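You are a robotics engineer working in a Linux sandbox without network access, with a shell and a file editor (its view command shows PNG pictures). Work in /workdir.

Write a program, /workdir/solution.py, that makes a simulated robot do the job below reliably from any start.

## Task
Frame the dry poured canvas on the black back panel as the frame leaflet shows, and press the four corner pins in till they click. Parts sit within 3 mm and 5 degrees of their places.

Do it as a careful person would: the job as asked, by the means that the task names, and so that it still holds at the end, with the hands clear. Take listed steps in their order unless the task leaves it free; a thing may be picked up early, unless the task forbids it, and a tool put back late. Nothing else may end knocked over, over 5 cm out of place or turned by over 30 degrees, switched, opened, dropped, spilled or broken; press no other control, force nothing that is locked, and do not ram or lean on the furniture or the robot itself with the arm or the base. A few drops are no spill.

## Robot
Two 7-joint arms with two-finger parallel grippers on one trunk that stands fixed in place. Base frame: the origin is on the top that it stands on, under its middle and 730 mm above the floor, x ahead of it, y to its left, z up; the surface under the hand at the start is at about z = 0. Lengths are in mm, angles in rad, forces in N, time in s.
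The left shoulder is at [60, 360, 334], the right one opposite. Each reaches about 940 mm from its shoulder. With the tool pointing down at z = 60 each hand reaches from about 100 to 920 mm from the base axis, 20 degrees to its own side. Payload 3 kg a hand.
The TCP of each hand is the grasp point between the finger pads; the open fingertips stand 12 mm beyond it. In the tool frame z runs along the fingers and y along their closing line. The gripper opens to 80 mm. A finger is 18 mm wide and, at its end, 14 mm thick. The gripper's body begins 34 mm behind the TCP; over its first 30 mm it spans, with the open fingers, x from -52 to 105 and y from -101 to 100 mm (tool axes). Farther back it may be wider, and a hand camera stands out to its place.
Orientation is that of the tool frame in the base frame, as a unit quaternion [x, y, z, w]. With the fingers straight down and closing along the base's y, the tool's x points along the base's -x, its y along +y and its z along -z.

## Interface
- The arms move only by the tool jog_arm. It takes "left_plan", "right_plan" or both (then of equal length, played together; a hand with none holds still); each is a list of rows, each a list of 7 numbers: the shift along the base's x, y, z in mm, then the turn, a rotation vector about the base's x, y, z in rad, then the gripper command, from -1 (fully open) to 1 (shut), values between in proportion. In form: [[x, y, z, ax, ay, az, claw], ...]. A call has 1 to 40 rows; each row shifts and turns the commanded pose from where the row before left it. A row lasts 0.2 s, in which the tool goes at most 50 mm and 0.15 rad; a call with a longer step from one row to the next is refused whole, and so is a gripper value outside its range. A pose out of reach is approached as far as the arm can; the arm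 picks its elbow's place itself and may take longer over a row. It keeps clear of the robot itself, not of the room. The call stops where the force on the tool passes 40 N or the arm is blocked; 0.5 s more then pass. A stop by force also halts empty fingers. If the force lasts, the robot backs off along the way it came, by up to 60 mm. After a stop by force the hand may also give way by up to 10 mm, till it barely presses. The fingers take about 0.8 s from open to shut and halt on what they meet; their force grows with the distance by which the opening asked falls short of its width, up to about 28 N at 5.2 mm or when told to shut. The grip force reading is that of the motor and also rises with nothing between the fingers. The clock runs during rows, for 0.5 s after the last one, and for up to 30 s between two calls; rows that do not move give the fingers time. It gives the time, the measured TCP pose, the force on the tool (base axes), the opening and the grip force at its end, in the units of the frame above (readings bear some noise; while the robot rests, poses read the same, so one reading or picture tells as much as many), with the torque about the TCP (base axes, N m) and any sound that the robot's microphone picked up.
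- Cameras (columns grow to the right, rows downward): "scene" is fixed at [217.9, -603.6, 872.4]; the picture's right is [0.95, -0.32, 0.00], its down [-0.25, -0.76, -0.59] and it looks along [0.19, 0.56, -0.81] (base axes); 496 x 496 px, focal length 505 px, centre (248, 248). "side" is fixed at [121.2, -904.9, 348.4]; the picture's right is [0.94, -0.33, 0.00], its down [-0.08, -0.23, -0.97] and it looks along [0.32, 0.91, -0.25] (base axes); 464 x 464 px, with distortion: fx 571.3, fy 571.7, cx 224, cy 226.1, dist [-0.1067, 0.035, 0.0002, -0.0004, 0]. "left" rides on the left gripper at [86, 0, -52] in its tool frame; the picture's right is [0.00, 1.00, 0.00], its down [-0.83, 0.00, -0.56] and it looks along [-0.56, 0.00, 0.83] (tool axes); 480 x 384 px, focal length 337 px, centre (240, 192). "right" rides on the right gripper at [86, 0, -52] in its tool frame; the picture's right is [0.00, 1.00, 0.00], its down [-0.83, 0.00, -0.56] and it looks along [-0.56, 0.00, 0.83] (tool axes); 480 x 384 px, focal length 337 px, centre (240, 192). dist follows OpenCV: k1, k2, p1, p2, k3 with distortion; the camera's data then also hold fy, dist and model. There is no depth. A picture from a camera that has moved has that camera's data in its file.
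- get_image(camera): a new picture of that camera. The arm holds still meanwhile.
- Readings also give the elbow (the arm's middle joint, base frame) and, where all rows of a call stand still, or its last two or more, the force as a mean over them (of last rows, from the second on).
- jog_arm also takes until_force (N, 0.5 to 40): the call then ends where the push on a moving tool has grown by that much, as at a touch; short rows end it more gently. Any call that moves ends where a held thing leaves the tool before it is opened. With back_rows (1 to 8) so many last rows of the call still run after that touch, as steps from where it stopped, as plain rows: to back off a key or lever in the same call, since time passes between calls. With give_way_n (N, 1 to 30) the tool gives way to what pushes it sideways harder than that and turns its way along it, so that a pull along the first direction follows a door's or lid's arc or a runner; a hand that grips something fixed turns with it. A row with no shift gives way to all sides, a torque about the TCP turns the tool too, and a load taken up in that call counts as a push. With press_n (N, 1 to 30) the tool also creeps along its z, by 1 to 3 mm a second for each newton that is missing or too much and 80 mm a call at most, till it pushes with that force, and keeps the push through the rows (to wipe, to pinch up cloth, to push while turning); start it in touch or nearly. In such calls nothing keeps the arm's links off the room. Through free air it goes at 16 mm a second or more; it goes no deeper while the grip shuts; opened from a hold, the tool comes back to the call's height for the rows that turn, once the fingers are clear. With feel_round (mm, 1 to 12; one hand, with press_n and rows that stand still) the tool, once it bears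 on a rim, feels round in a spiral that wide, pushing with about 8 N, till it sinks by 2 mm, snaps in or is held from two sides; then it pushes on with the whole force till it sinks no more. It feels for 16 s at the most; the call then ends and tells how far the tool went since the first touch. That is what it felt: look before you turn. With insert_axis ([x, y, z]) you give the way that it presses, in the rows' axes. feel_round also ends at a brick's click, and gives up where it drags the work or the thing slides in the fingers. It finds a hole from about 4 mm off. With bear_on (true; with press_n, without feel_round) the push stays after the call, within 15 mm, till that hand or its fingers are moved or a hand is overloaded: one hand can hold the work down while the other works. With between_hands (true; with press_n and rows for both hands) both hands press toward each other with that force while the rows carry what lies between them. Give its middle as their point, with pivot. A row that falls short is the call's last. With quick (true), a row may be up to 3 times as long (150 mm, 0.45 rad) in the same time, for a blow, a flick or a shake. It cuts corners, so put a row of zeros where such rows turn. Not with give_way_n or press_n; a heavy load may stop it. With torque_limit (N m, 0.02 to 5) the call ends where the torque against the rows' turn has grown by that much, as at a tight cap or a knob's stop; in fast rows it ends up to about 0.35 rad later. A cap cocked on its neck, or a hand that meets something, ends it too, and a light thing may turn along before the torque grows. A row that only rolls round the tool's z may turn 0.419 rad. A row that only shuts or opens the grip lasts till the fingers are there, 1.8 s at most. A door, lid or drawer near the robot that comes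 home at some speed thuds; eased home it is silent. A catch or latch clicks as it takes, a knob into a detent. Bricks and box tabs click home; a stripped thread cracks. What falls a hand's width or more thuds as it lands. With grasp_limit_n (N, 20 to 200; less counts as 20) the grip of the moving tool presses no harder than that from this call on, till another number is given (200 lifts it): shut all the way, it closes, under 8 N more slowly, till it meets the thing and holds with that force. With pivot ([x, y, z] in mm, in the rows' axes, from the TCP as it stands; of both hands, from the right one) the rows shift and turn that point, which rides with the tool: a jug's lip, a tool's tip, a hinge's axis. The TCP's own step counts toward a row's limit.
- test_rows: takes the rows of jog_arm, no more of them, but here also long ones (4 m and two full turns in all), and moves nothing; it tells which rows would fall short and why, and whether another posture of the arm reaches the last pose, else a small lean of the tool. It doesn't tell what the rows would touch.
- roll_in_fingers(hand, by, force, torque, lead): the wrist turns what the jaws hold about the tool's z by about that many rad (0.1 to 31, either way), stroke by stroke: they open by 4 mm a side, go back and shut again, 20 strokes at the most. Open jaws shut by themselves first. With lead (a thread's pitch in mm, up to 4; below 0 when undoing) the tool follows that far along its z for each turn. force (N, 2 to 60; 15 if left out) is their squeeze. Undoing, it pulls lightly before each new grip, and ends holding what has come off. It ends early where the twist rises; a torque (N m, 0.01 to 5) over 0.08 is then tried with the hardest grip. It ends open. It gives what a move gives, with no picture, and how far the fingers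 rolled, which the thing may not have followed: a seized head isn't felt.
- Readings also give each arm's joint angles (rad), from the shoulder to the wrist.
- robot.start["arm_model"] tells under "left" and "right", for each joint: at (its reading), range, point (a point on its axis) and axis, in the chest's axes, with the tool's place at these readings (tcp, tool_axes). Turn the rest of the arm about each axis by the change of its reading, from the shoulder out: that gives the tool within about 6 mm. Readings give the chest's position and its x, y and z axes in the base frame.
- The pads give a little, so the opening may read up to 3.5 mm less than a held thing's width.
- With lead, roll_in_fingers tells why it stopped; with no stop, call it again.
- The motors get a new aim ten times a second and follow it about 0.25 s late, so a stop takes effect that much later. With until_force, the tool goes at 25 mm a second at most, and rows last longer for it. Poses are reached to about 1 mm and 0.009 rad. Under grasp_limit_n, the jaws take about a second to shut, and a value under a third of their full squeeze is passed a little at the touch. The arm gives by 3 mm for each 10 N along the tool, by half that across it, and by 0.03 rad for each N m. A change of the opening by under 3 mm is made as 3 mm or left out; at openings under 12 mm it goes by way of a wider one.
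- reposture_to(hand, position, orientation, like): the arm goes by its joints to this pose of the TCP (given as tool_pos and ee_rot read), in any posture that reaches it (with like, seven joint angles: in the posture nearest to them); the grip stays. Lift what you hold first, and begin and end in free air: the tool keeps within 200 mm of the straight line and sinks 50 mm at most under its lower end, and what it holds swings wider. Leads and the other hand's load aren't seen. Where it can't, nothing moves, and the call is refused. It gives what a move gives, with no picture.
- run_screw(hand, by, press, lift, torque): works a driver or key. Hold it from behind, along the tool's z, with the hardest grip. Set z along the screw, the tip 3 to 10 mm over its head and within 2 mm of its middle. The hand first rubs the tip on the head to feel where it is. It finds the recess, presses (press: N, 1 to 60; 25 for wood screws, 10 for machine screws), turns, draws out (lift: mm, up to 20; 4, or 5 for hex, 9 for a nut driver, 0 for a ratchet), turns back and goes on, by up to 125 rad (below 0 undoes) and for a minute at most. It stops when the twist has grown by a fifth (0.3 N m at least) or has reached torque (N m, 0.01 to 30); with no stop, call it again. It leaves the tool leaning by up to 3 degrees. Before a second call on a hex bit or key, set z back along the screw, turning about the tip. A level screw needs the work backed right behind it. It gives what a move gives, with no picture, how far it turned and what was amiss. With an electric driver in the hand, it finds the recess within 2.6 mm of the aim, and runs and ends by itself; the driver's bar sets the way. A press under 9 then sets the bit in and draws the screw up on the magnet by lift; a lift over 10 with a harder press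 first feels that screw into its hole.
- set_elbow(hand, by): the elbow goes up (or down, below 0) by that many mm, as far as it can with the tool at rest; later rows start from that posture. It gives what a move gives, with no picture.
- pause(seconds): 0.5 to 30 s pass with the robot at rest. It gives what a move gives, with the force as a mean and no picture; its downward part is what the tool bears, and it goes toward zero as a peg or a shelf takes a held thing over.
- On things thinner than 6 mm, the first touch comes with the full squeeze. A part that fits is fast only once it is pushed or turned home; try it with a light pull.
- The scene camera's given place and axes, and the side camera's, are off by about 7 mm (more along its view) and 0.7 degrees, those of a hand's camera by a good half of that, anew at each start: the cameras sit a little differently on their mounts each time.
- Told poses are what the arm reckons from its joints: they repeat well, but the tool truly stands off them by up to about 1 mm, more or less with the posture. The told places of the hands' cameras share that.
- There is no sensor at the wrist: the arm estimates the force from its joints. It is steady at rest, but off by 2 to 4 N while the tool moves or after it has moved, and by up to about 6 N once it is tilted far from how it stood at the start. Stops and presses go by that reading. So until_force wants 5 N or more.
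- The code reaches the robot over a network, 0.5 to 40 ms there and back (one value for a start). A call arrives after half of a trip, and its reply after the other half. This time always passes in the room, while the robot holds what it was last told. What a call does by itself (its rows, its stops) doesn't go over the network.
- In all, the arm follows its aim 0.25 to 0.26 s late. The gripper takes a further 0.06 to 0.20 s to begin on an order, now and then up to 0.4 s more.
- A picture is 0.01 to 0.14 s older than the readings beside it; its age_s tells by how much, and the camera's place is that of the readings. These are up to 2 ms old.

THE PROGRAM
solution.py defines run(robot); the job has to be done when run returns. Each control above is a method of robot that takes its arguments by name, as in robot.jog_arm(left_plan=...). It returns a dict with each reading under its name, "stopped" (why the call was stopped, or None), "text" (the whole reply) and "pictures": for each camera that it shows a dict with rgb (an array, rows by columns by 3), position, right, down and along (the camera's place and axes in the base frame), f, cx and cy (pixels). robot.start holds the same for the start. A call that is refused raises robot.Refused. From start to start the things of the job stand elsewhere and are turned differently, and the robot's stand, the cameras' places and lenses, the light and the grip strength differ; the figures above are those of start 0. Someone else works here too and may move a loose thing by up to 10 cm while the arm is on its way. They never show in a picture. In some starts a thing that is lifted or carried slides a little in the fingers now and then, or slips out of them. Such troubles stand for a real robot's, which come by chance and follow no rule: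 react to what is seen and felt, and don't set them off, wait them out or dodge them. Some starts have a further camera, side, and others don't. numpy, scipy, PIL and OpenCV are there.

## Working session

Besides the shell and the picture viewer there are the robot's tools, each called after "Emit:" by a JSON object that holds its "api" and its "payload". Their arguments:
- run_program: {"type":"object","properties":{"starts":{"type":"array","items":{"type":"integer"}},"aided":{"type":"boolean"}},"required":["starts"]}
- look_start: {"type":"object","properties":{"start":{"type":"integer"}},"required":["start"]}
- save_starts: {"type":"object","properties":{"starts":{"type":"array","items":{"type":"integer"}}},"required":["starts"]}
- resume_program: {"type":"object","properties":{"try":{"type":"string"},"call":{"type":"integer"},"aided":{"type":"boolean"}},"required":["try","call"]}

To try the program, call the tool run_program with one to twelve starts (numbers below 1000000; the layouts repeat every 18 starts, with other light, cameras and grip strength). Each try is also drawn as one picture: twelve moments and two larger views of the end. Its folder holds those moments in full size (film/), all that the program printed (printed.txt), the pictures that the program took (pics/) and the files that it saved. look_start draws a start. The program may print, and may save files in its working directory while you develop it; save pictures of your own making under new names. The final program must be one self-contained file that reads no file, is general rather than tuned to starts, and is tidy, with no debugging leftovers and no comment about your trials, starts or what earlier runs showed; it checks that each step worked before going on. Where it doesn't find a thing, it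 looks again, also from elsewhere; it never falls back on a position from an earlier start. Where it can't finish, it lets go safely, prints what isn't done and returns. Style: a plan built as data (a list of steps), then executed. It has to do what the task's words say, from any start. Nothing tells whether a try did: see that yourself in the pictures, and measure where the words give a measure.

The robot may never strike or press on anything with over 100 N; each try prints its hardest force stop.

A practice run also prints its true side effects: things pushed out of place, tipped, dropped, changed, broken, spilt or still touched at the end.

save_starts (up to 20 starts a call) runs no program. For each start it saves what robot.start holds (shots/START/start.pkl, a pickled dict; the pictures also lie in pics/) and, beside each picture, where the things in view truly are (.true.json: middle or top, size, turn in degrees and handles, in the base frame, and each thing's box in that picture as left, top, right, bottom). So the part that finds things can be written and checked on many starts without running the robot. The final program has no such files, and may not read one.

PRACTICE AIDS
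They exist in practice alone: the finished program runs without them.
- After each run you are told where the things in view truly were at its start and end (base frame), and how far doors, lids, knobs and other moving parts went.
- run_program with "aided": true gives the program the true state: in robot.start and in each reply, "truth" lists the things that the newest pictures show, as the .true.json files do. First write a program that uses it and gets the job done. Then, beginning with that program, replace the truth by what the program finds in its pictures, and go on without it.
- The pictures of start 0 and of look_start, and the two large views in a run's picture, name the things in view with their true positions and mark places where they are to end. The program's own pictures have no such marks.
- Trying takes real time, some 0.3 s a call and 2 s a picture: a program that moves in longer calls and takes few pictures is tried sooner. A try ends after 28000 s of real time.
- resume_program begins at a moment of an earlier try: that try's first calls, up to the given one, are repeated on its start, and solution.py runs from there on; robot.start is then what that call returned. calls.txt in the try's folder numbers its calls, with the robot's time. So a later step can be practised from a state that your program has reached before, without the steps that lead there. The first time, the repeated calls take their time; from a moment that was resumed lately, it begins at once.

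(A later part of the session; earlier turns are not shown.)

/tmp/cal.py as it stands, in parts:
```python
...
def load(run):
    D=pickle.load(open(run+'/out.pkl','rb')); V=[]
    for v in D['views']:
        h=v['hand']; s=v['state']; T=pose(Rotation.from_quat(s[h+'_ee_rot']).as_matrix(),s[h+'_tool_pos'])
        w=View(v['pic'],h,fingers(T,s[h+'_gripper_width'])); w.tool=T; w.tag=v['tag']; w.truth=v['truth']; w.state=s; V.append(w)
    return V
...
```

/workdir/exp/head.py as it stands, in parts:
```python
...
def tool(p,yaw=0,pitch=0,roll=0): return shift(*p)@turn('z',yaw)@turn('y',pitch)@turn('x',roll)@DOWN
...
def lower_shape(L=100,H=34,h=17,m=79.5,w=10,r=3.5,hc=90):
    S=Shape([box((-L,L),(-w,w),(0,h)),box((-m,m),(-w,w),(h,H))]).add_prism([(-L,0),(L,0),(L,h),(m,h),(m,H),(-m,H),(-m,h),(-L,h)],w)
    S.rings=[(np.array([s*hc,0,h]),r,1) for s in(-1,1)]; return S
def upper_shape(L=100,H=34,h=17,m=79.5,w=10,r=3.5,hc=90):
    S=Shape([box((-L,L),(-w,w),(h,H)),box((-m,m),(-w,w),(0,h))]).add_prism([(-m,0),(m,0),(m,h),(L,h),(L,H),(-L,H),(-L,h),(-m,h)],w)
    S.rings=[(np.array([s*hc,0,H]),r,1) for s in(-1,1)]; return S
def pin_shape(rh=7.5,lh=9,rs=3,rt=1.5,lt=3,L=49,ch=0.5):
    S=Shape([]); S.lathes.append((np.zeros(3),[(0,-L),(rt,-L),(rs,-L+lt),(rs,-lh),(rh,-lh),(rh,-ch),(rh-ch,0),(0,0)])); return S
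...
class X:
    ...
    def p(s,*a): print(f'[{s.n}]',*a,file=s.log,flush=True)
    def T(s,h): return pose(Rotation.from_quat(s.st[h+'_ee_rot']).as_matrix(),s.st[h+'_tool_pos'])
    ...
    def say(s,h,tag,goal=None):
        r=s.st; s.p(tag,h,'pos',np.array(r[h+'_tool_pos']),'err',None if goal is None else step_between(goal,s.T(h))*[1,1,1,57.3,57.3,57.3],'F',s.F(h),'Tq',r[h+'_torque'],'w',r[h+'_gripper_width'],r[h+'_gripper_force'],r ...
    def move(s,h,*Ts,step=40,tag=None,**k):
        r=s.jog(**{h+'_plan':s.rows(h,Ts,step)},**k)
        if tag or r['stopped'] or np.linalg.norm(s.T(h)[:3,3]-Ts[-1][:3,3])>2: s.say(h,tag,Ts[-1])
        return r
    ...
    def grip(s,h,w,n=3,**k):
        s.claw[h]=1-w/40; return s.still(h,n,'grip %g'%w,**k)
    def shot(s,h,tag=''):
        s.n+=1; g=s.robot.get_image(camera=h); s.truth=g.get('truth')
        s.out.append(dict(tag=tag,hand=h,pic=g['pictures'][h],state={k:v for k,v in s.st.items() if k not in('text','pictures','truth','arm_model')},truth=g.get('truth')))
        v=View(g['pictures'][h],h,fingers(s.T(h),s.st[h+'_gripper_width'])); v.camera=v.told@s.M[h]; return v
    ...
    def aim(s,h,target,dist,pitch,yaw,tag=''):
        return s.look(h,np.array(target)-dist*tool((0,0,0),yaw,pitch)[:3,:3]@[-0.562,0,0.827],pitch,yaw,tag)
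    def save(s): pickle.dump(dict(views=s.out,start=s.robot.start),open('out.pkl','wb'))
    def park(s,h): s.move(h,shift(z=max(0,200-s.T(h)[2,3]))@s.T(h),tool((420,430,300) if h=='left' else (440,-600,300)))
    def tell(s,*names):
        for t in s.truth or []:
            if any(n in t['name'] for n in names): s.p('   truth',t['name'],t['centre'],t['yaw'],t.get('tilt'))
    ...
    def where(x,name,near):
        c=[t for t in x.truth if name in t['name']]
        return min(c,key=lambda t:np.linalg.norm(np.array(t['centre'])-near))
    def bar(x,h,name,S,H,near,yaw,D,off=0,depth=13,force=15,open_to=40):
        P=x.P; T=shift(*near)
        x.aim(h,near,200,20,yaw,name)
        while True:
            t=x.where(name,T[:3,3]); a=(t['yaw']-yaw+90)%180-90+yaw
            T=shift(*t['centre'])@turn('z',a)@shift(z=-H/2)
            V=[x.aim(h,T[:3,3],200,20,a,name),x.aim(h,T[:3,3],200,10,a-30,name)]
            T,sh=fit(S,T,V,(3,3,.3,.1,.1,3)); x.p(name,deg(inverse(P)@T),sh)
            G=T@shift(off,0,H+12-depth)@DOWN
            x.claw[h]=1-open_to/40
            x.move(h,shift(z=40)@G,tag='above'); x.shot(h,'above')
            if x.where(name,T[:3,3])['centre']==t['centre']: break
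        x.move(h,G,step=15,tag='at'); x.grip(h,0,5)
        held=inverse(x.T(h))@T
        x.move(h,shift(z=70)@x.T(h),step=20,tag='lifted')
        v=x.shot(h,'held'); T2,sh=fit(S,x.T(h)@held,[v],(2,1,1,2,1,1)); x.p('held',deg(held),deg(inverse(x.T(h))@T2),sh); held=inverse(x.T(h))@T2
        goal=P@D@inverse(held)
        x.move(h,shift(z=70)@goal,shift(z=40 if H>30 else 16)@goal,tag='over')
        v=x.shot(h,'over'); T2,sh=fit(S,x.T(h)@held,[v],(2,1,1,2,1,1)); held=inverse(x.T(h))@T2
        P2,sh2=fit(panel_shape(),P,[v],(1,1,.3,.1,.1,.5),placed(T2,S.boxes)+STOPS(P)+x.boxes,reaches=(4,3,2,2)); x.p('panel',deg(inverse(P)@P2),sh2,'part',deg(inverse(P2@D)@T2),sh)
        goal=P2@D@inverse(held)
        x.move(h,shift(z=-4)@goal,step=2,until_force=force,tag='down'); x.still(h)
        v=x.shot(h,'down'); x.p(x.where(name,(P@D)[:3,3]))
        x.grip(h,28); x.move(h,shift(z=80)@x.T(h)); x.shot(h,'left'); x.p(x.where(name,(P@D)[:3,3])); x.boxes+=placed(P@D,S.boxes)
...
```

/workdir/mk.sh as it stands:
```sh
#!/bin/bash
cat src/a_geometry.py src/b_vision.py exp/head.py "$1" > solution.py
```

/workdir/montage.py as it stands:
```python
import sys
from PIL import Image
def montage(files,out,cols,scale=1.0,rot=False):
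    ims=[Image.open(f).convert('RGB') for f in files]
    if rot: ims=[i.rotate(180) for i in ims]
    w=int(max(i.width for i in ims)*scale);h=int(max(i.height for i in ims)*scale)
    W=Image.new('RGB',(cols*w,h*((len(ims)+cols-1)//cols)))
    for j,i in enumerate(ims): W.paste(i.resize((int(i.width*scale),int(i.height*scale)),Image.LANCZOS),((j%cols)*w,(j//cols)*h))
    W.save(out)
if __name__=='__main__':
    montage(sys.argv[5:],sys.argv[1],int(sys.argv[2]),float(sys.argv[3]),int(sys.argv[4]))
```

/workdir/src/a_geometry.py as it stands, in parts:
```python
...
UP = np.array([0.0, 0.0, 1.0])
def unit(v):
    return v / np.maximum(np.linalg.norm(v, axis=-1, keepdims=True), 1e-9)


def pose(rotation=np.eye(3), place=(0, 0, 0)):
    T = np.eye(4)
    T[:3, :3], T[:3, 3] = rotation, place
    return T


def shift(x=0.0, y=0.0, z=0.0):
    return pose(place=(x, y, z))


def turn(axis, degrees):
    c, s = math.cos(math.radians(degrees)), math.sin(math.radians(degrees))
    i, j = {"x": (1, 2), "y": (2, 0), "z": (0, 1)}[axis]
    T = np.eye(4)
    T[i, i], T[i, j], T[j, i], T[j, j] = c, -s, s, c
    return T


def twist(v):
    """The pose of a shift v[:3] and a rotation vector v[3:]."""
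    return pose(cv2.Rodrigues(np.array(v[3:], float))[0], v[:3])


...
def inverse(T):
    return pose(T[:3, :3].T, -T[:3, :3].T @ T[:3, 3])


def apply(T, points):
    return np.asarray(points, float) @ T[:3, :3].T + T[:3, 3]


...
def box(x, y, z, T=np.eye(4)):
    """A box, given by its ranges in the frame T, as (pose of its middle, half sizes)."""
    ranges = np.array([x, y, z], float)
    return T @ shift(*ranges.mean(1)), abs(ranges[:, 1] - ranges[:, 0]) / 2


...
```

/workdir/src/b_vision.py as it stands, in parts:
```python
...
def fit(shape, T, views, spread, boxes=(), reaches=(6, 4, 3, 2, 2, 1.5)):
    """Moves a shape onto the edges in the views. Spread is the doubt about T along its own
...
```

Emit:
{"api": "resume_program", "payload": {"try": "runs/011_start14", "call": 110, "aided": true}}

```text
start 14: the program ran to its end; ended at 143 s after 18 calls; force stops 0; side effects: none; picture: runs/012_start14/film.png
truly, at the start (base frame, mm): canvas spacer middle [293.0, -232.0, 25.0], turned -90.0 degrees; canvas spacer middle [238.0, -232.0, 25.0], turned -90.0 degrees; dry poured canvas middle [413.0, -232.0, 51.0], turned -90.0 degrees; lower frame rail middle [353.0, 213.0, 29.0], turned 0.0 degrees; upper frame rail middle [353.0, 271.0, 29.0], turned 0.0 degrees; lower frame rail middle [353.0, 329.0, 29.0], turned 0.0 degrees; upper frame rail middle [335.0, 393.0, 29.0], turned -170.0 degrees; corner pin middle [504.0, 83.0, 12.0], turned 0.0 degrees; corner pin middle [498.0, 35.0, 15.0], turned 53.0 degrees; frame leaflet middle [651.0, 20.0, 133.0], turned -90.0 degrees; framing board middle [353.0, 48.0, 28.0], turned -90.0 degrees; back panel middle [353.0, 48.0, 21.0], turned -90.0 degrees; yellow paint shirt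 middle [369.0, 571.0, 36.0], its own corners (two of the hem, then the upper outer ends) [[373.0, 492.0, 5.0], [365.0, 564.0, 5.0], [467.0, 620.0, 5.0], [292.0, 516.0, 5.0]], the middle of its top edge [392.0, 655.0, 9.0], 20% lying open; laundry tray middle [378.0, 568.0, 25.0], turned 0.0 degrees
truly, at the end (base frame, mm): canvas spacer middle [392.0, 48.0, 34.0], turned -90.0 degrees; canvas spacer middle [313.0, 48.0, 34.0], turned -90.0 degrees; dry poured canvas middle [353.0, 48.0, 46.0], turned -90.0 degrees; lower frame rail middle [353.0, 213.0, 29.0], turned 0.0 degrees; upper frame rail middle [353.0, 271.0, 29.0], turned 0.0 degrees; lower frame rail middle [353.0, 329.0, 29.0], turned 0.0 degrees; upper frame rail middle [335.0, 393.0, 29.0], turned -170.0 degrees; corner pin middle [330.0, -76.0, 17.0], turned -51.0 degrees; corner pin middle [504.0, 83.0, 12.0], turned 0.0 degrees; corner pin middle [288.0, -79.0, 17.0], turned 10.0 degrees; corner pin middle [498.0, 36.0, 15.0], turned 54.0 degrees; framing board middle [353.0, 48.0, 28.0], turned -90.0 degrees; back panel middle [352.0, 48.0, 21.0], turned -90.0 degrees; frame leaflet middle [651.0, 20.0, 133.0], turned -90.0 degrees; folded purple paint shirt middle [339.0, -457.0, 31.0], turned -89.0 degrees; folded teal paint shirt middle [338.0, -465.0, 10.0], turned -91.0 degrees
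```

```bash
cd /workdir && d=$(ls -d runs/*/ | tail -1); echo $d; cat $d/log.txt | cut -c1-210 | grep -v "above\|lifted\|\] at \|^left_\|^right_"
```

```text
runs/012_start14/
[1] squeeze left pos [ 415.1 -148.2   55.9] err None F [-1.4 16.6  2.9] Tq [-0.09, -0.07, -0.32] w 79.9 0.0 None []
[1] squeeze right pos [ 413.8 -315.9   55.9] err None F [  1.2 -14.9   3.8] Tq [0.13, 0.03, 0.18] w 79.9 0.2 None []
[1]  gap [  1.3 167.7   0. ]
[2] lift left pos [ 414.8 -148.3   94. ] err None F [-1.3 15.3 -1.9] Tq [-0.08, -0.1, -0.45] w 79.9 0.1 None []
[2] lift right pos [ 413.3 -315.8   95.1] err None F [  2.2 -14.7   0.3] Tq [-0.03, 0.09, 0.12] w 79.9 0.1 None []
[2]  gap [  1.5 167.5  -1.1]
[3] carry left pos [399.4 -78.   94. ] err None F [-0.6 14.8  0.2] Tq [0.15, -0.18, -0.3] w 79.9 0.1 None []
[3] carry right pos [ 397.9 -246.1   94.6] err None F [  3.5 -16.6   0.6] Tq [0.21, 0.32, 0.14] w 79.9 0.1 None []
[3]  gap [  1.5 168.1  -0.6]
[4] carry left pos [384.3  -8.4  94.5] err None F [-2.4 15.2 -2.8] Tq [0.02, -0.43, -0.3] w 79.9 0.0 None []
[4] carry right pos [ 382.6 -176.    94.9] err None F [  3.2 -15.2   1.1] Tq [-0.02, 0.03, 0.1] w 79.9 0.0 None []
[4]  gap [  1.7 167.6  -0.4]
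[5] carry left pos [369.   62.4  94.4] err None F [-0.6 13.  -1.3] Tq [0.22, -0.35, -0.28] w 79.9 0.1 None []
[5] carry right pos [ 367.5 -105.6   94.3] err None F [  3.3 -14.2   1.2] Tq [0.06, 0.33, 0.19] w 79.9 0.1 None []
[5]  gap [  1.5 168.    0.1]
[6] carry left pos [354.2 131.8  94.6] err None F [-1.1 13.5 -1.3] Tq [0.19, -0.39, -0.39] w 79.9 0.0 None []
[6] carry right pos [352.9 -36.2  93.8] err None F [  1.4 -15.1   2.6] Tq [0.18, -0.08, 0.12] w 79.9 0.0 None []
[6]  gap [  1.3 168.    0.8]
[7]    truth dry poured canvas [352.0, 48.0, 89.0] -90.0 0
[8] lower left pos [354.4 132.6  65.1] err None F [ 0.1 13.5 -0.7] Tq [0.05, -0.12, -0.14] w 79.9 0.0 None []
[8] lower right pos [353.2 -35.4  64.6] err None F [  3.6 -14.5   1.6] Tq [0.15, 0.27, 0.14] w 79.9 0.1 None []
[8]  gap [  1.2 168.    0.5]
[10]    truth dry poured canvas [352.0, 49.0, 59.0] -90.0 0
[11] lower left pos [354.8 132.2  51.4] err None F [ 1.   0.7 -0.6] Tq [0.13, 0.0, 0.07] w 79.9 0.0 stopped in row 10 (left hand): the force on the tool changed by as much as was asked; the commanded pose now l
[11] lower right pos [353.3 -35.8  50.5] err None F [ 1.3 -0.9  1.9] Tq [0.19, 0.14, -0.02] w 79.9 0.0 stopped in row 10 (left hand): the force on the tool changed by as much as was asked; the commanded pose no
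[11]  gap [  1.5 168.    0.9]
[13]    truth dry poured canvas [353.0, 48.0, 46.0] -90.0 0
[14] both left pos [354.4 140.   51.1] err [-0.4 -0.2 -0.3  0.   0.   0. ] F [-0.1 -0.2 -0.8] Tq [0.07, -0.24, 0.01] w 79.9 0.0 None []
[14] both right pos [353.8 -43.6  50.3] err [ 0.5   0.2  -0.2  -0.   -0.16  0.  ] F [1.1 1.4 0.3] Tq [-0.1, -0.02, 0.08] w 79.9 0.0 None []
[15] both left pos [354.3 140.5 151.4] err [-0.1   0.5   0.3  -0.16  0.   -0.  ] F [-0.7 -0.9 -1.6] Tq [0.25, -0.2, -0.19] w 79.9 0.0 None []
[15] both right pos [352.8 -44.4 151.2] err [-1.   -0.8   0.9   0.16 -0.   -0.  ] F [0.9 0.4 1.4] Tq [0.17, 0.15, 0.0] w 79.9 0.1 None []
[16]    truth dry poured canvas [353.0, 48.0, 46.0] -90.0 0
[16] [-1.18, 1.045, 1.66, 2.716, -1.264, 1.136, -0.082] [238.9, 577.9, 498.9]
[16] elbow left pos [354.6 140.4 151. ] err None F [ 0.3 -0.6 -1.4] Tq [0.18, 0.01, -0.15] w 79.9 0.0 None []
[16] [-1.71, 0.246, 2.271, 2.813, -0.398, 0.522, -0.648] [119.1, 394.0, 653.0] 142.5
[16] [0.637, -0.002, 0.185, 2.621, 0.003, 0.532, -0.749] [116.2, -300.2, 650.2]
[16] elbow right pos [353.  -44.4 150.8] err None F [0.8 0.3 1.3] Tq [0.17, 0.14, 0.0] w 79.9 0.0 None []
[16] [0.637, -0.002, 0.185, 2.621, 0.002, 0.532, -0.749] [116.2, -300.2, 650.2] 143.3
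```

```bash
cd /workdir && tail -3 runs/012_start14/calls.txt; python3 - <<'E'
s=open('exp/head.py').read()
s+='''
    def known(x):
        x.M={k:twist(v) for k,v in {'left': [-0.688608, -1.92962, -1.738991, 0.004788, -0.006183, -7.2e-05], 'right': [0.486193, 1.735717, -8.058233, -0.002005, -4.9e-05, -0.002551]}.items()}
        x.P=twist([352.243383, 47.6, 20.874631, 1e-06, 0.0, 0.001]); x.boxes=[box((-75,75),(-75,75),(0,33),x.P)]
    def reset(x,h,T,like):
        x.n+=1; r=x.robot.reposture_to(hand=h,position=T[:3,3].tolist(),orientation=Rotation.from_matrix(T[:3,:3]).as_quat().tolist(),like=like); x.st.update(r); x.say(h,'reposture',T); x.p(r[h+'_joint angles'],r['t'])
'''
s=s.replace("x.move(h,shift(z=-4)@goal,step=2,until_force=force,tag='down')","x.move(h,shift(z=-4 if H<30 else depth-0.5)@goal,step=2,until_force=force,tag='down')")
open('exp/head.py','w').write(s)
E
cat > exp/e5.py <<'E'
def run(robot):
    x=X(robot); x.known(); P=x.P; h='left'; x.park('right')
    x.reset(h,tool((380,200,250),-90),[0.2,0,0.2,2.3,0,0.8,-1])
    Lo,Up=lower_shape(),upper_shape()
    x.bar(h,'lower',Lo,34,apply(P,(0,165,0)),0,shift(90,0,0)@turn('z',-90),off=-20,depth=7)
    x.bar(h,'lower',Lo,34,apply(P,(0,281,0)),0,shift(-90,0,0)@turn('z',-90),off=-20,depth=7)
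    x.bar(h,'upper',Up,34,apply(P,(0,223,0)),0,shift(0,-90.3,0),off=-20,depth=7,force=8)
    x.bar(h,'upper',Up,34,apply(P,(-18,345,0)),0,shift(0,90.3,0),off=-20,depth=7,force=8)
    x.aim(h,P[:3,3],240,20,0,'done'); x.tell('rail')
    x.save()
E
./mk.sh exp/e5.py
```

```text
126 140.5 s get_image
127 142.5 s set_elbow
128 143.3 s set_elbow
```

Emit:
{"api": "resume_program", "payload": {"try": "runs/012_start14", "call": 128, "aided": true}}

```text
start 14: the program crashed; ended at 234 s after 77 calls; force stops 0; side effects: ff over1 is still touched; picture: runs/013_start14/film.png
truly, at the start (base frame, mm): canvas spacer middle [293.0, -232.0, 25.0], turned -90.0 degrees; canvas spacer middle [238.0, -232.0, 25.0], turned -90.0 degrees; dry poured canvas middle [413.0, -232.0, 51.0], turned -90.0 degrees; lower frame rail middle [353.0, 213.0, 29.0], turned 0.0 degrees; upper frame rail middle [353.0, 271.0, 29.0], turned 0.0 degrees; lower frame rail middle [353.0, 329.0, 29.0], turned 0.0 degrees; upper frame rail middle [335.0, 393.0, 29.0], turned -170.0 degrees; corner pin middle [504.0, 83.0, 12.0], turned 0.0 degrees; corner pin middle [498.0, 35.0, 15.0], turned 53.0 degrees; frame leaflet middle [651.0, 20.0, 133.0], turned -90.0 degrees; framing board middle [353.0, 48.0, 28.0], turned -90.0 degrees; back panel middle [353.0, 48.0, 21.0], turned -90.0 degrees; yellow paint shirt middle [369.0, 571.0, 36.0], its own corners (two of the hem, then the upper outer ends) [[373.0, 492.0, 5.0], [365.0, 564.0, 5.0], [467.0, 620.0, 5.0], [292.0, 516.0, 5.0]], the middle of its top edge [392.0, 655.0, 9.0], 20% lying open; laundry tray middle [378.0, 568.0, 25.0], turned 0.0 degrees
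truly, at the end (base frame, mm): canvas spacer middle [392.0, 48.0, 34.0], turned -90.0 degrees; canvas spacer middle [314.0, 48.0, 34.0], turned -90.0 degrees; dry poured canvas middle [354.0, 48.0, 46.0], turned -90.0 degrees; lower frame rail middle [443.0, 48.0, 38.0], turned -90.0 degrees; upper frame rail middle [353.0, -43.0, 38.0], turned 0.0 degrees; lower frame rail middle [263.0, 48.0, 38.0], turned -91.0 degrees; upper frame rail middle [336.0, 392.0, 76.0], turned -170.0 degrees; corner pin middle [504.0, 83.0, 12.0], turned 0.0 degrees; corner pin middle [498.0, 36.0, 15.0], turned 56.0 degrees; yellow paint shirt middle [369.0, 571.0, 36.0], its own corners (two of the hem, then the upper outer ends) [[373.0, 492.0, 5.0], [365.0, 564.0, 5.0], [467.0, 620.0, 5.0], [292.0, 516.0, 5.0]], the middle of its top edge [392.0, 655.0, 9.0], 20% lying open; laundry tray middle [378.0, 568.0, 25.0], turned 0.0 degrees; folded purple paint shirt middle [339.0, -457.0, 31.0], turned -89.0 degrees; folded teal paint shirt middle [338.0, -465.0, 10.0], turned -91.0 degrees; back panel middle [352.0, 47.0, 21.0], turned -90.0 degrees; framing board middle [353.0, 48.0, 28.0], turned -90.0 degrees
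Traceback (most recent call last):
  File "solution.py", line 408, in run
    x.bar(h,'upper',Up,34,apply(P,(-18,345,0)),0,shift(0,90.3,0),off=-20,depth=7,force=8)
    ~~~~~^^^^^^^^^^^^^^^^^^^^^^^^^^^^^^^^^^^^^^^^^^^^^^^^^^^^^^^^^^^^^^^^^^^^^^^^^^^^^^^^
  File "solution.py", line 386, in bar
    x.move(h,shift(z=-4 if H<30 else depth-0.5)@goal,step=2,until_force=force,tag='down'); x.still(h)
    ~~~~~~^^^^^^^^^^^^^^^^^^^^^^^^^^^^^^^^^^^^^^^^^^^^^^^^^^^^^^^^^^^^^^^^^^^^^^^^^^^^^^^
  File "solution.py", line 331, in move
    r=s.jog(**{h+'_plan':s.rows(h,Ts,step)},**k)
  File "solution.py", line 327, in jog
    s.n+=1; r=s.robot.jog_arm(**k); s.st.update(r); return r
              ~~~~~~~~~~~~~~~^^^^^
Refused: the rows must be a list of 1 to 40 entries
```

```bash
cd /workdir && d=$(ls -d runs/*/ | tail -1); echo $d; cat $d/log.txt | cut -c1-190 | grep -v "above\|lifted\|\] at \|^left_\|^right_\|still"; cat > show.py <<'E'
import sys,pickle,glob,numpy as np
from PIL import Image
d=sorted(glob.glob('runs/*/'))[-1] if sys.argv[1]=='-' else sys.argv[1]
V=[v for v in pickle.load(open(d+'/out.pkl','rb'))['views'] if v['tag'] in sys.argv[4:] or len(sys.argv)<5]
cols=int(sys.argv[2]); s=float(sys.argv[3]); w,h=int(480*s),int(384*s)
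W=Image.new('RGB',(cols*w,h*((len(V)+cols-1)//cols)))
for j,v in enumerate(V): W.paste(Image.fromarray(np.asarray(v['pic']['rgb'])[::-1,::-1]).resize((w,h),Image.LANCZOS),(j%cols*w,j//cols*h))
W.save('v/a.png')
E
python3 show.py - 4 1 held over down left
```

```text
runs/013_start14/
[2] reposture left pos [380.1 200.2 249.9] err [ 0.1   0.2  -0.1   0.    0.16  0.16] F [-0.1 -0.4 -2.2] Tq [0.15, -0.01, -0.27] w 79.9 0.0 None []
[2] [0.48, -0.471, -0.017, 2.777, -0.009, 0.838, -1.1] 151.8
[8] lower [  0.31 165.46  -8.98  -0.01  -0.01   0.22] 0.9301310043668122
[12] grip 0 left pos [332.1 213.4  51. ] err None F [-0.2  0.7 -0.6] Tq [-0.01, -0.17, 0.07] w 19.8 39.2 None []
[14] held [-20.36  -0.42  39.06   0.08 179.89   0.02] [-20.51   0.05  39.59  -0.11 179.93   0.25] 0.9307692307692308
[15] over left pos [443.3  68.  100.2] err [ 1.26 -0.14 -0.29 -0.24  0.16  0.04] F [-0.9 -0.3 -0.9] Tq [-0.07, -0.16, 0.07] w 19.8 40.0 None []
[16] panel [-0.83 -0.37  0.08  0.02 -0.01  0.27] 0.6296296296296297 part [ 0.68  1.21 39.49  0.08 -0.   -0.04] 0.9076923076923077
[17] down left pos [441.4  68.4  67.6] err [-0.73 -0.28  0.39 -0.   -0.08 -0.04] F [ 0.3  0.1 -0.2] Tq [-0.01, -0.03, 0.06] w 19.8 40.0 None []
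[19] {'name': 'lower frame rail', 'centre': [442.0, 48.0, 46.0], 'size': [200.0, 20.0, 34.0], 'yaw': -90.0, 'tilt': 0, 'foot_top_z': [29.0, 64.0]}
[20] grip 28 left pos [441.5  68.4  67.8] err None F [0.3 0.  0.6] Tq [-0.04, -0.05, 0.06] w 27.7 0.1 None []
[22] {'name': 'lower frame rail', 'centre': [443.0, 48.0, 38.0], 'size': [200.0, 20.0, 34.0], 'yaw': -90.0, 'tilt': 0, 'foot_top_z': [21.0, 55.0]}
[28] lower [  0.05 281.45  -9.31   0.07   0.     0.29] 0.9158163265306123
[32] grip 0 left pos [331.6 328.8  50.7] err None F [-0.3  1.2 -0.1] Tq [-0.1, -0.06, 0.02] w 19.8 40.1 None []
[34] held [-20.81   0.09  38.93   0.18 179.44   0.08] [-21.1    0.09  38.64   0.27 179.4    0.09] 0.8615384615384616
[35] over left pos [262.6  67.6  99.9] err [ 0.44 -0.6   0.16 -0.54 -0.03  0.19] F [-0.7  1.  -1.8] Tq [-0.06, -0.22, 0.1] w 19.8 40.7 None []
[36] panel [-0.24  0.5   0.1   0.02  0.01  0.05] 0.75 part [ 1.77  0.3  39.92  0.19 -0.21  0.12] 0.8846153846153846
[37] down left pos [262.7  69.   66.2] err [ 0.24 -0.24 -0.35 -0.05 -0.19  0.04] F [-1.3  0.2  0.1] Tq [0.05, -0.2, 0.0] w 19.8 39.8 None []
[39] {'name': 'lower frame rail', 'centre': [263.0, 48.0, 45.0], 'size': [200.0, 20.0, 34.0], 'yaw': -90.0, 'tilt': 0, 'foot_top_z': [27.0, 62.0]}
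[40] grip 28 left pos [262.8  68.9  66.1] err None F [-0.7  0.   1.9] Tq [0.08, -0.28, -0.02] w 27.7 0.3 None []
[42] {'name': 'lower frame rail', 'centre': [262.0, 48.0, 38.0], 'size': [200.0, 20.0, 34.0], 'yaw': -91.0, 'tilt': 0, 'foot_top_z': [21.0, 55.0]}
[48] upper [  0.28 223.57  -9.1    0.04  -0.05   0.12] 0.8983957219251337
[52] grip 0 left pos [331.9 270.6  51.1] err None F [ 0.2  0.1 -0.8] Tq [0.07, 0.0, 0.07] w 19.8 39.8 None []
[54] held [ -20.32    0.53   39.37   -0.82 -179.94   -0.29] [-20.67   0.1   39.67   0.78 179.73   0.35] 0.84375
[55] over left pos [332.3 -43.5  99.8] err [ 0.44 -0.7  -0.84 -0.22 -0.05  0.32] F [-0.5 -0.1 -0.7] Tq [0.04, -0.23, 0.1] w 19.8 39.2 None []
[56] panel [0. 0. 0. 0. 0. 0.] 0.0 part [-1.23 -0.22 39.48  0.02  2.19  0.37] 0.5208333333333334
[57] down left pos [332.3 -42.7  66.6] err [0.27 0.45 0.52 0.13 0.01 0.02] F [-2.6  1.6  1.4] Tq [0.16, -0.23, 0.08] w 19.8 39.9 None []
[59] {'name': 'upper frame rail', 'centre': [353.0, -43.0, 42.0], 'size': [200.0, 20.0, 34.0], 'yaw': 0.0, 'tilt': 2, 'foot_top_z': [21.0, 63.0]}
[60] grip 28 left pos [332.3 -42.6  66.7] err None F [-1.   0.4  0.3] Tq [0.12, -0.13, -0.01] w 27.7 0.1 None []
[62] {'name': 'upper frame rail', 'centre': [353.0, -43.0, 38.0], 'size': [200.0, 20.0, 34.0], 'yaw': 0.0, 'tilt': 0, 'foot_top_z': [21.0, 55.0]}
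[68] upper [-17.63 345.47  -9.11  -0.06   0.05  10.66] 0.8978494623655914
[72] grip 0 left pos [313.8 389.2  50. ] err None F [ 0.8  0.4 -0.7] Tq [-0.04, -0.05, 0.09] w 19.8 39.8 None []
[74] held [ -20.75    0.13   38.28   -0.61 -179.85   -0.08] [-21.28   0.14  38.59   0.49 179.72   1.26] 0.84375
[75] over left pos [314.5 388.4  97.1] err [-16.57 251.09  -2.47  -0.78  -0.48  10.58] F [-0.6  0.5 -1.8] Tq [0.07, -0.06, -0.1] w 19.8 39.7 None []
[76] panel [0. 0. 0. 0. 0. 0.] 0.0 part [-16.12 254.3   38.07  -0.62  -0.47  10.58] 0.8125Traceback (most recent call last):
  File "/workdir/show.py", line 4, in <module>
    V=[v for v in pickle.load(open(d+'/out.pkl','rb'))['views'] if v['tag'] in sys.argv[4:] or len(sys.argv)<5]
                              ~~~~^^^^^^^^^^^^^^^^^^^
FileNotFoundError: [Errno 2] No such file or directory: 'runs/013_start14//out.pkl'
```

View /workdir/v/a.png

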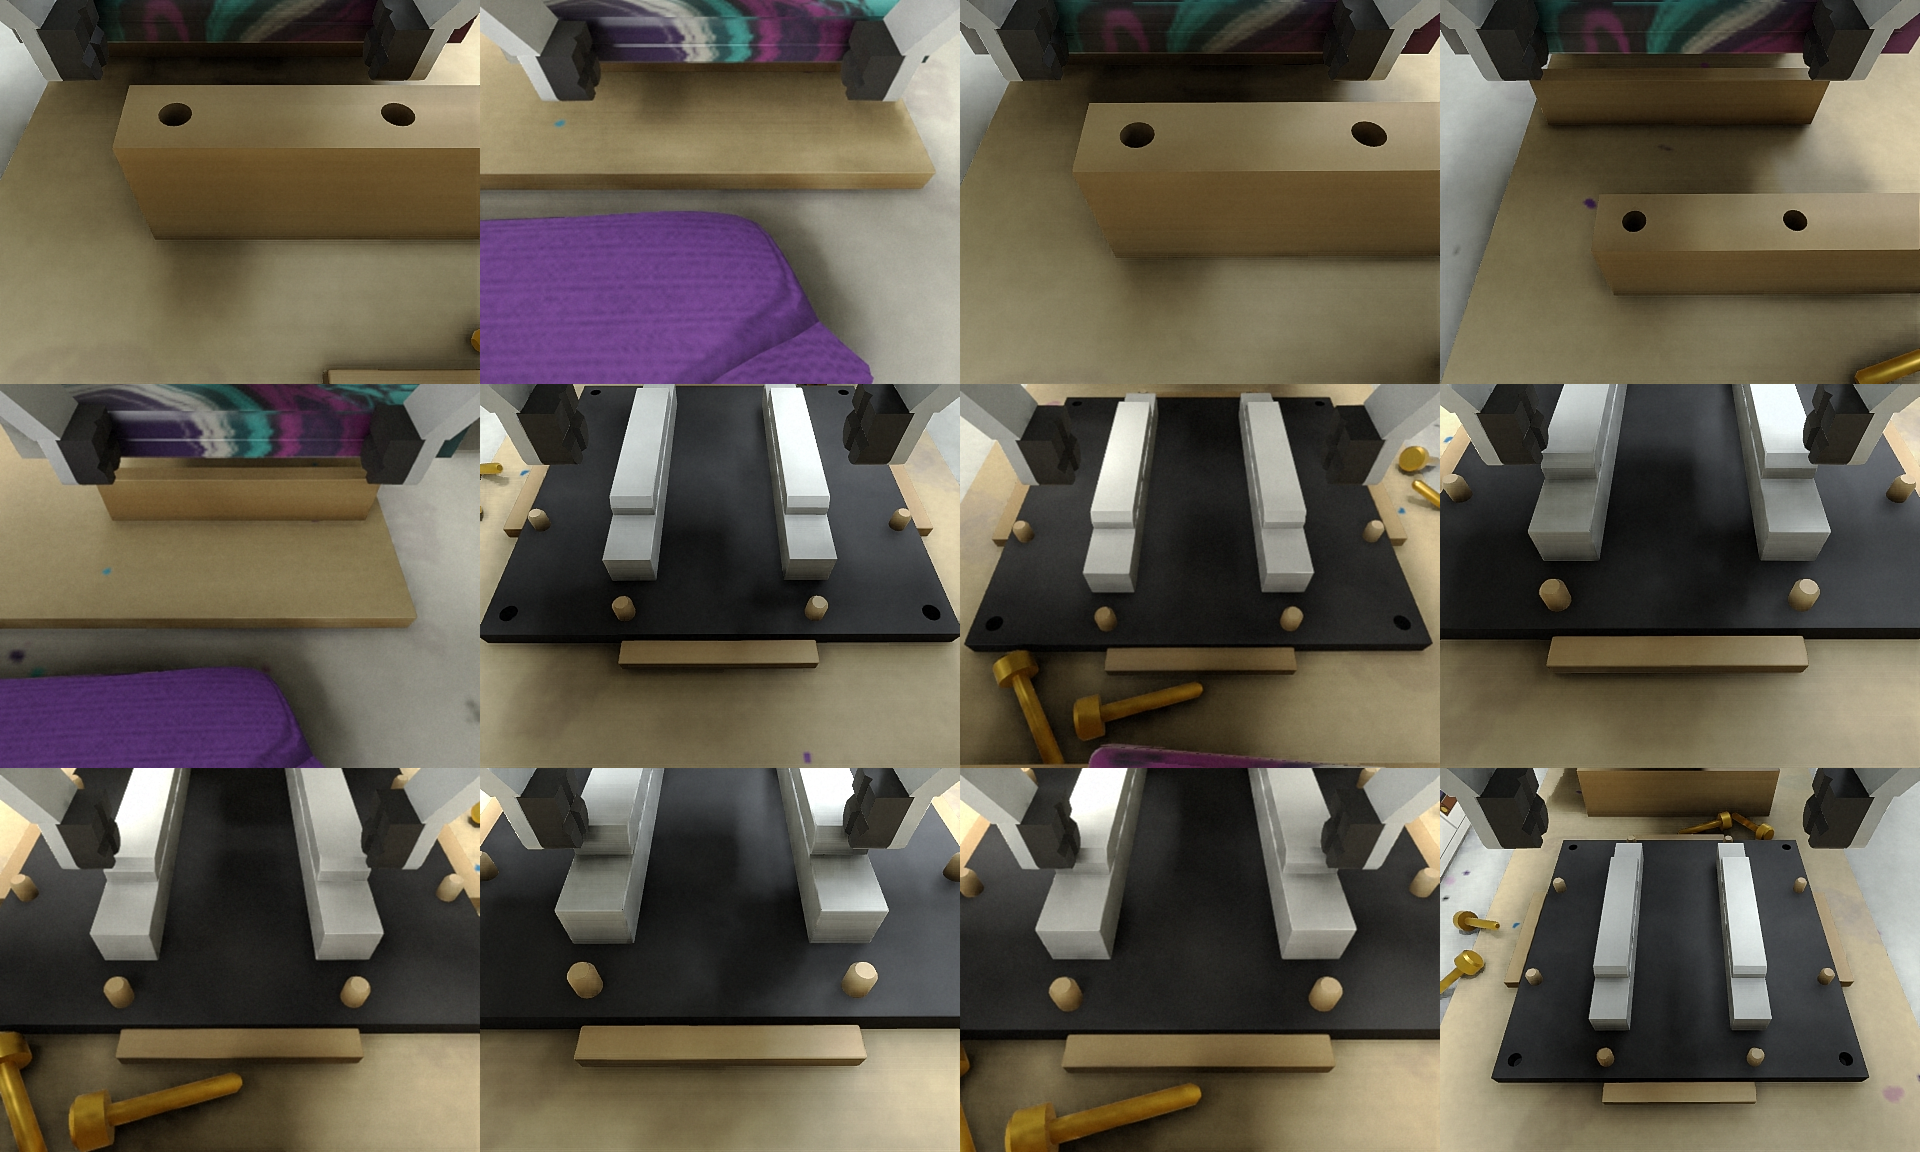

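```bash
cd /workdir && d=runs/013_start14; ls $d/pics/*.png | tail -32 | xargs -n1 basename | tr '\n' ' '; python3 montage.py v/a.png 4 1 1 $d/pics/{142,144,146,149,182,184,186,189}_left.png
```

```text
158_left.png 160_left.png 162_left.png 164_left.png 169_left.png 171_left.png 175_left.png 178_left.png 180_left.png 182_left.png 185_left.png 187_left.png 191_left.png 194_left.png 197_left.png 200_left.png 203_left.png 205_left.png 207_left.png 209_left.png 213_left.png 216_left.png 219_left.png 222_left.png 224_left.png 227_left.png 229_left.png 231_left.png 235_left.png 237_left.png Traceback (most recent call last):
  File "/workdir/montage.py", line 11, in <module>
    montage(sys.argv[5:],sys.argv[1],int(sys.argv[2]),float(sys.argv[3]),int(sys.argv[4]))
    ~~~~~~~^^^^^^^^^^^^^^^^^^^^^^^^^^^^^^^^^^^^^^^^^^^^^^^^^^^^^^^^^^^^^^^^^^^^^^^^^^^^^^^
  File "/workdir/montage.py", line 4, in montage
    ims=[Image.open(f).convert('RGB') for f in files]
         ~~~~~~~~~~^^^
    fp = builtins.open(filename, "rb")
FileNotFoundError: [Errno 2] No such file or directory: 'runs/013_start14/pics/142_left.png'
```

View /workdir/v/a.png

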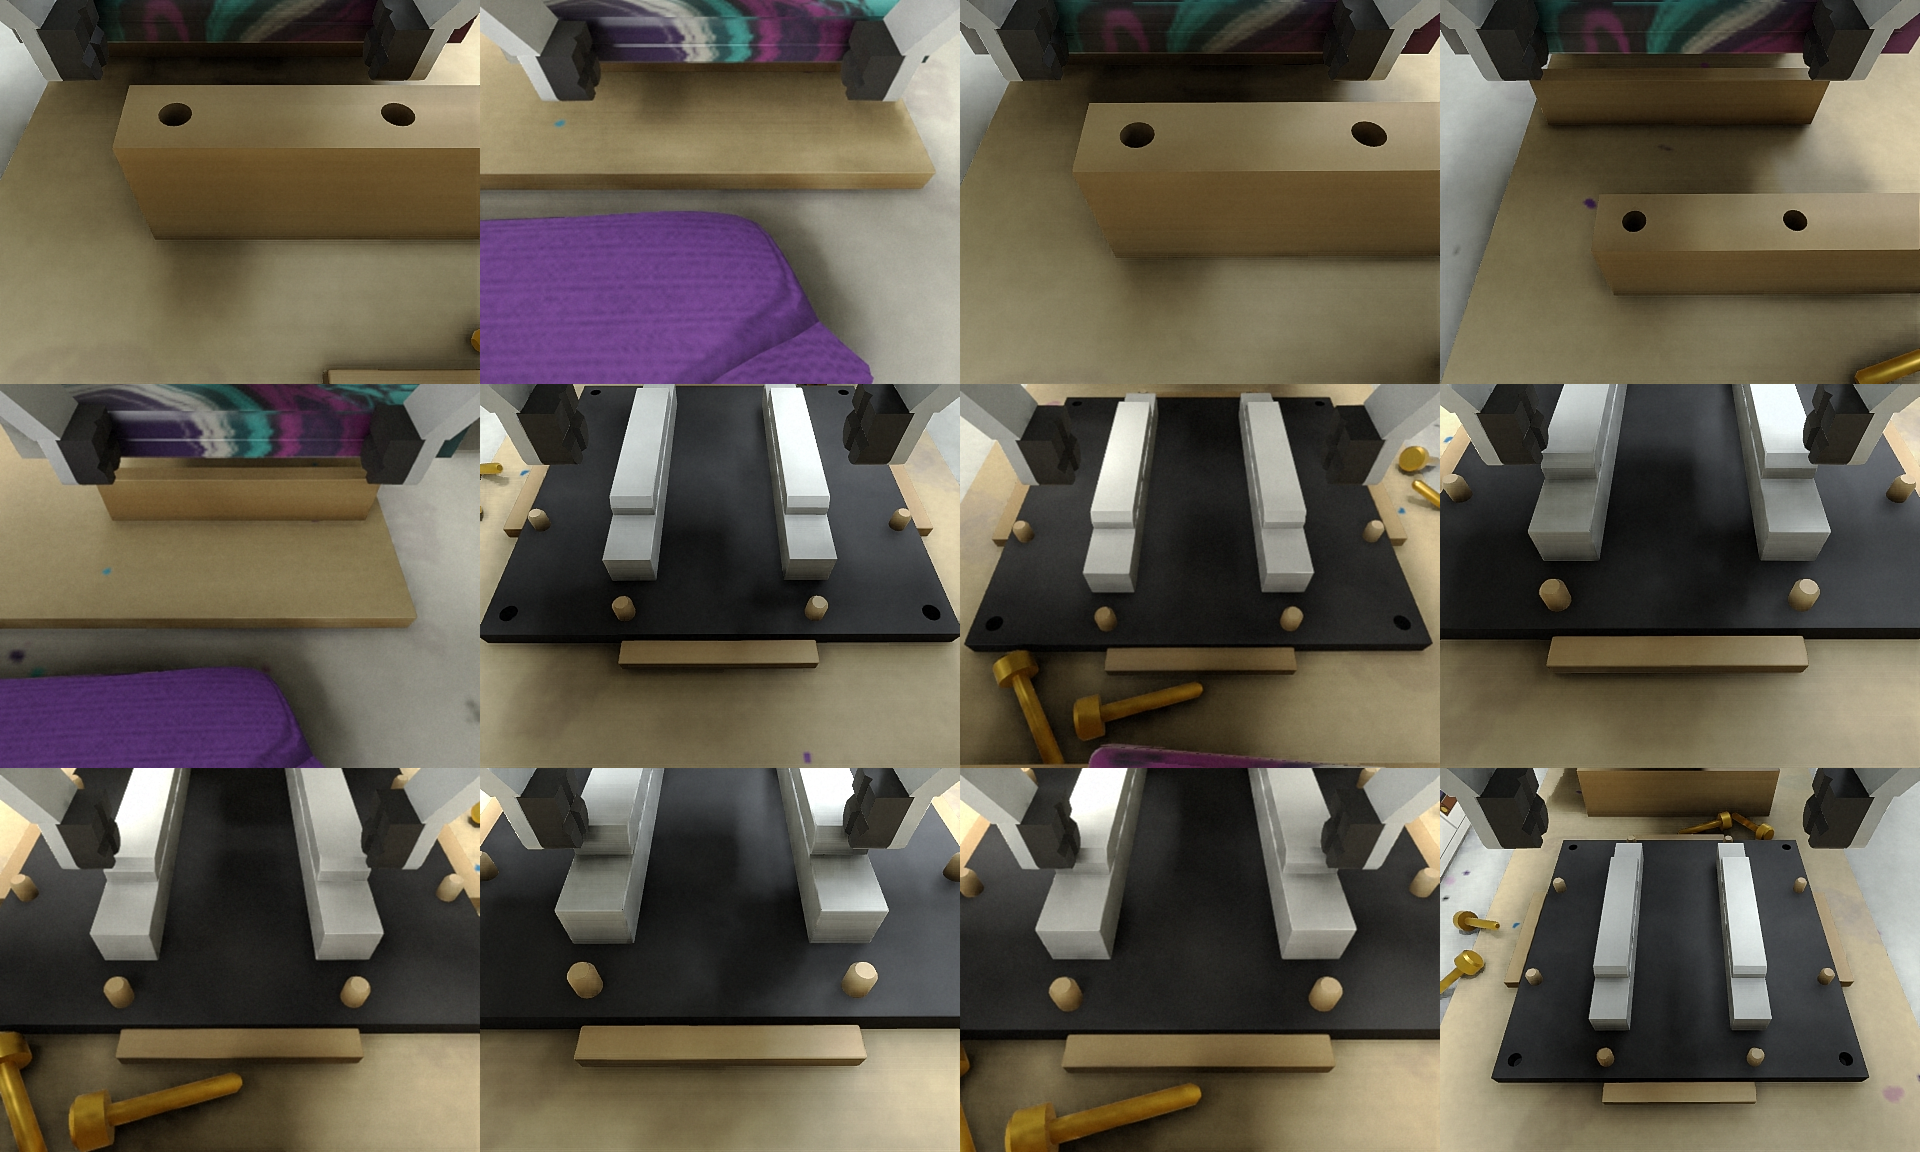

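```bash
cd /workdir && rm -f v/a.png; d=runs/013_start14; python3 montage.py v/a.png 3 1 1 $d/pics/{162,164,169,205,207,213}_left.png
```

```text
(no output)
```

View /workdir/v/a.png

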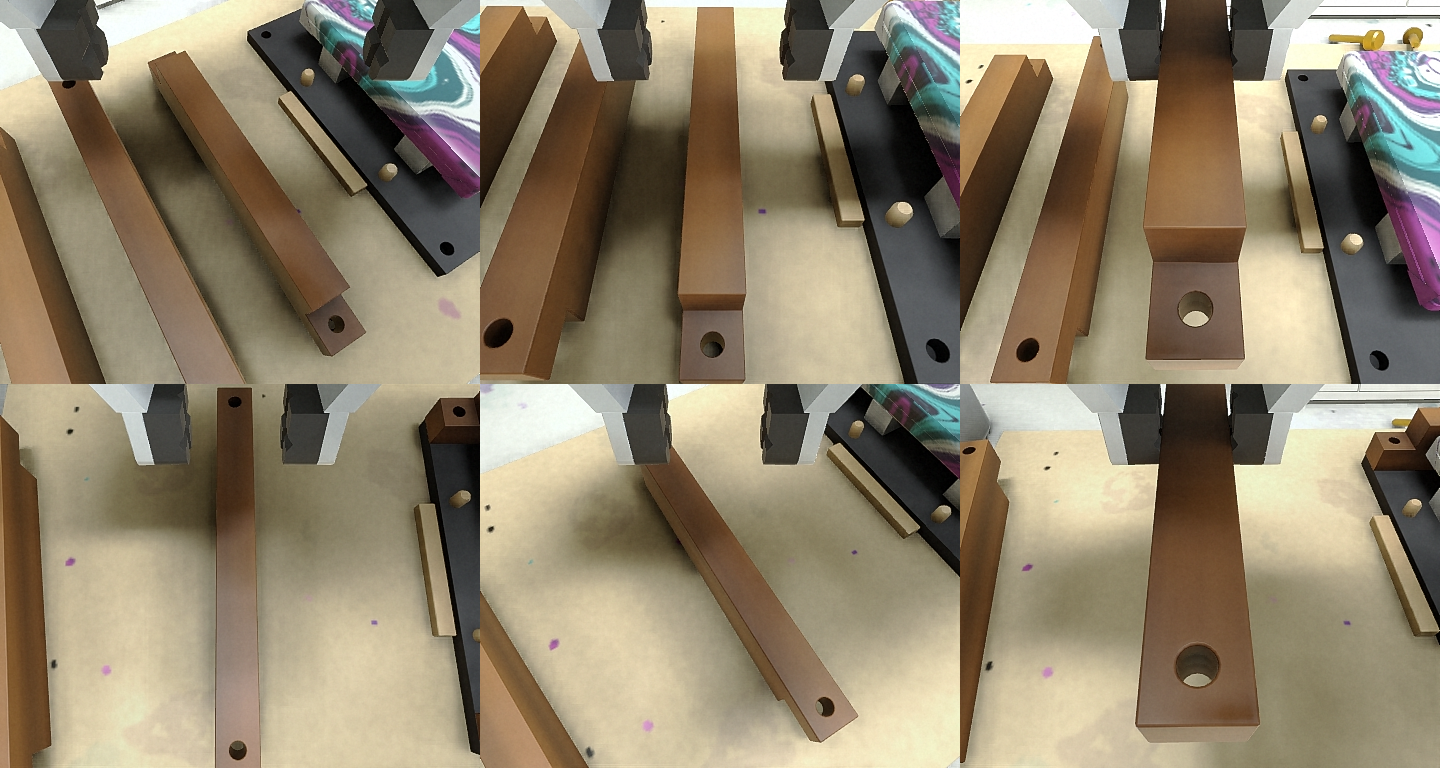

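```bash
cd /workdir && python3 - <<'E'
s=open('exp/head.py').read()
s+='''
    def pin(x,h,near,corner,yaw,beta=45):
        S=pin_shape(); P=x.P; near=np.array(near,float)
        x.aim(h,near,200,20,0,'pin')
        while True:
            t=x.where('pin',near); near=np.array(t['centre'])
            T=shift(*near)@turn('z',t['yaw']+90)@turn('y',t['tilt'])@shift(z=24.5)
            V=[x.aim(h,near,170,15,30,'pin'),x.aim(h,near,170,15,-30,'pin')]
            for v in V: chroma(v)
            c=[fit(S,shift(*near)@turn('z',t['yaw']+a)@turn('y',t['tilt'])@shift(z=24.5),V,(3,3,3,5,5,.01)) for a in (0,90,180,270)]
            T,sh=max(c,key=lambda c:c[1]); x.p('pin',t,[round(k[1],2) for k in c],apply(T,(0,0,-24.5)),T[:3,2])
            d=-T[:3,2]; y=unit(np.cross(UP,d)); up=np.cross(d,y); b=math.radians(beta)
            z=math.cos(b)*d-math.sin(b)*up; X_=math.sin(b)*d+math.cos(b)*up
            G=pose(np.c_[X_,np.cross(z,X_),z],apply(T,(0,0,-4.5)))@shift(3,0,-8)
            x.claw[h]=1-28/40
            x.move(h,shift(z=90)@G,shift(z=30)@G,tag='above'); x.shot(h,'above')
            if x.where('pin',near)['centre']==t['centre']: break
        x.move(h,G,step=5,tag='at',until_force=8); x.grip(h,0,5); held=inverse(x.T(h))@T
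        x.move(h,shift(z=100)@x.T(h),step=20,tag='lifted')
        def seen(tag):
            v=x.shot(h,tag); chroma(v); T2,sh=fit(S,x.T(h)@held,[v],(2,2,2,4,4,.01),reaches=(12,8,6,4,3,2,2)); H=inverse(x.T(h))@T2
            t=x.where('pin',T2[:3,3]); x.p(tag,'head',held[:3,3],H[:3,3],'tip',apply(held,(0,0,-49)),apply(H,(0,0,-49)),sh,'centre',apply(T2,(0,0,-24.5)),t['centre'],t['tilt'],t['yaw']); return H
        held=seen('held')
        hole=apply(P,(*corner,34)); R=tool((0,0,0),yaw,-beta); a=R[:3,:3]@held[:3,2]; R=twist(np.r_[0,0,0,np.cross(a,UP)])@R
        goal=shift(*(hole-apply(R@held,(0,0,-49))))@R
        x.move(h,shift(z=50)@goal,shift(z=5)@goal,tag='over'); seen('over')
        x.move(h,shift(z=-20)@goal,step=2,until_force=6,tag='in'); seen('down')
        x.grip(h,26); x.move(h,x.T(h)@shift(z=-50)); x.shot(h,'left'); x.p(x.where('pin',hole))
        G=tool(hole+[0,0,12+9],yaw); x.claw[h]=1
        x.move(h,shift(z=60)@G,shift(z=25)@G); x.shot(h,'press')
        x.move(h,shift(z=-8)@G,step=2,until_force=8,tag='touch'); x.p(x.st['text'][:300]); x.shot(h,'press'); x.p(x.where('pin',hole))
        x.move(h,shift(z=-12)@G,step=2,until_force=30,tag='press'); x.p(x.st['text']);  x.shot(h,'press'); x.p(x.where('pin',hole))
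        x.claw[h]=-1; x.move(h,shift(z=100)@G)
def chroma(v):
    s=cv2.GaussianBlur(v.rgb,(0,0),0.7)
    c=np.clip(1-(s[...,2]+4)/(s[...,0]+4),0,0.8)*200
    im=np.dstack([c,s.mean(2)*0.3,0*c]).astype(np.float32)
    v.slopes=[cv2.Scharr(im,-1,dx,1-dx,scale=1/32) for dx in (1,0)]
'''
open('exp/head.py','w').write(s)
E
cat > exp/e6.py <<'E'
def run(robot):
    x=X(robot); x.known(); P=x.P; h='right'
    try:
        x.move('left',tool((400,200,250))); x.park('left'); x.move(h,tool((380,-100,250))); x.move('left',tool((150,600,450),0))
        Lo,Up=lower_shape(),upper_shape()
        x.bar(h,'upper',Up,34,apply(P,(-18,345,0)),0,shift(0,90.3,0),off=-20,depth=7,force=8)
        x.pin(h,(504,83,12),(90,-90),60)
        x.pin(h,(498,36,15),(-90,-90),60)
    finally: x.save()
E
sed -i "s/x.move('left',tool((150,600,450),0))/x.move('left',tool((380,520,380),0))/" exp/e6.py
./mk.sh exp/e6.py; grep -n "" runs/013_start14/calls.txt | sed -n 188,192p
```

```text
188:188 220.8 s jog_arm
189:189 221.8 s jog_arm
190:190 221.8 s get_image
191:191 224.6 s jog_arm
192:192 224.6 s get_image
```

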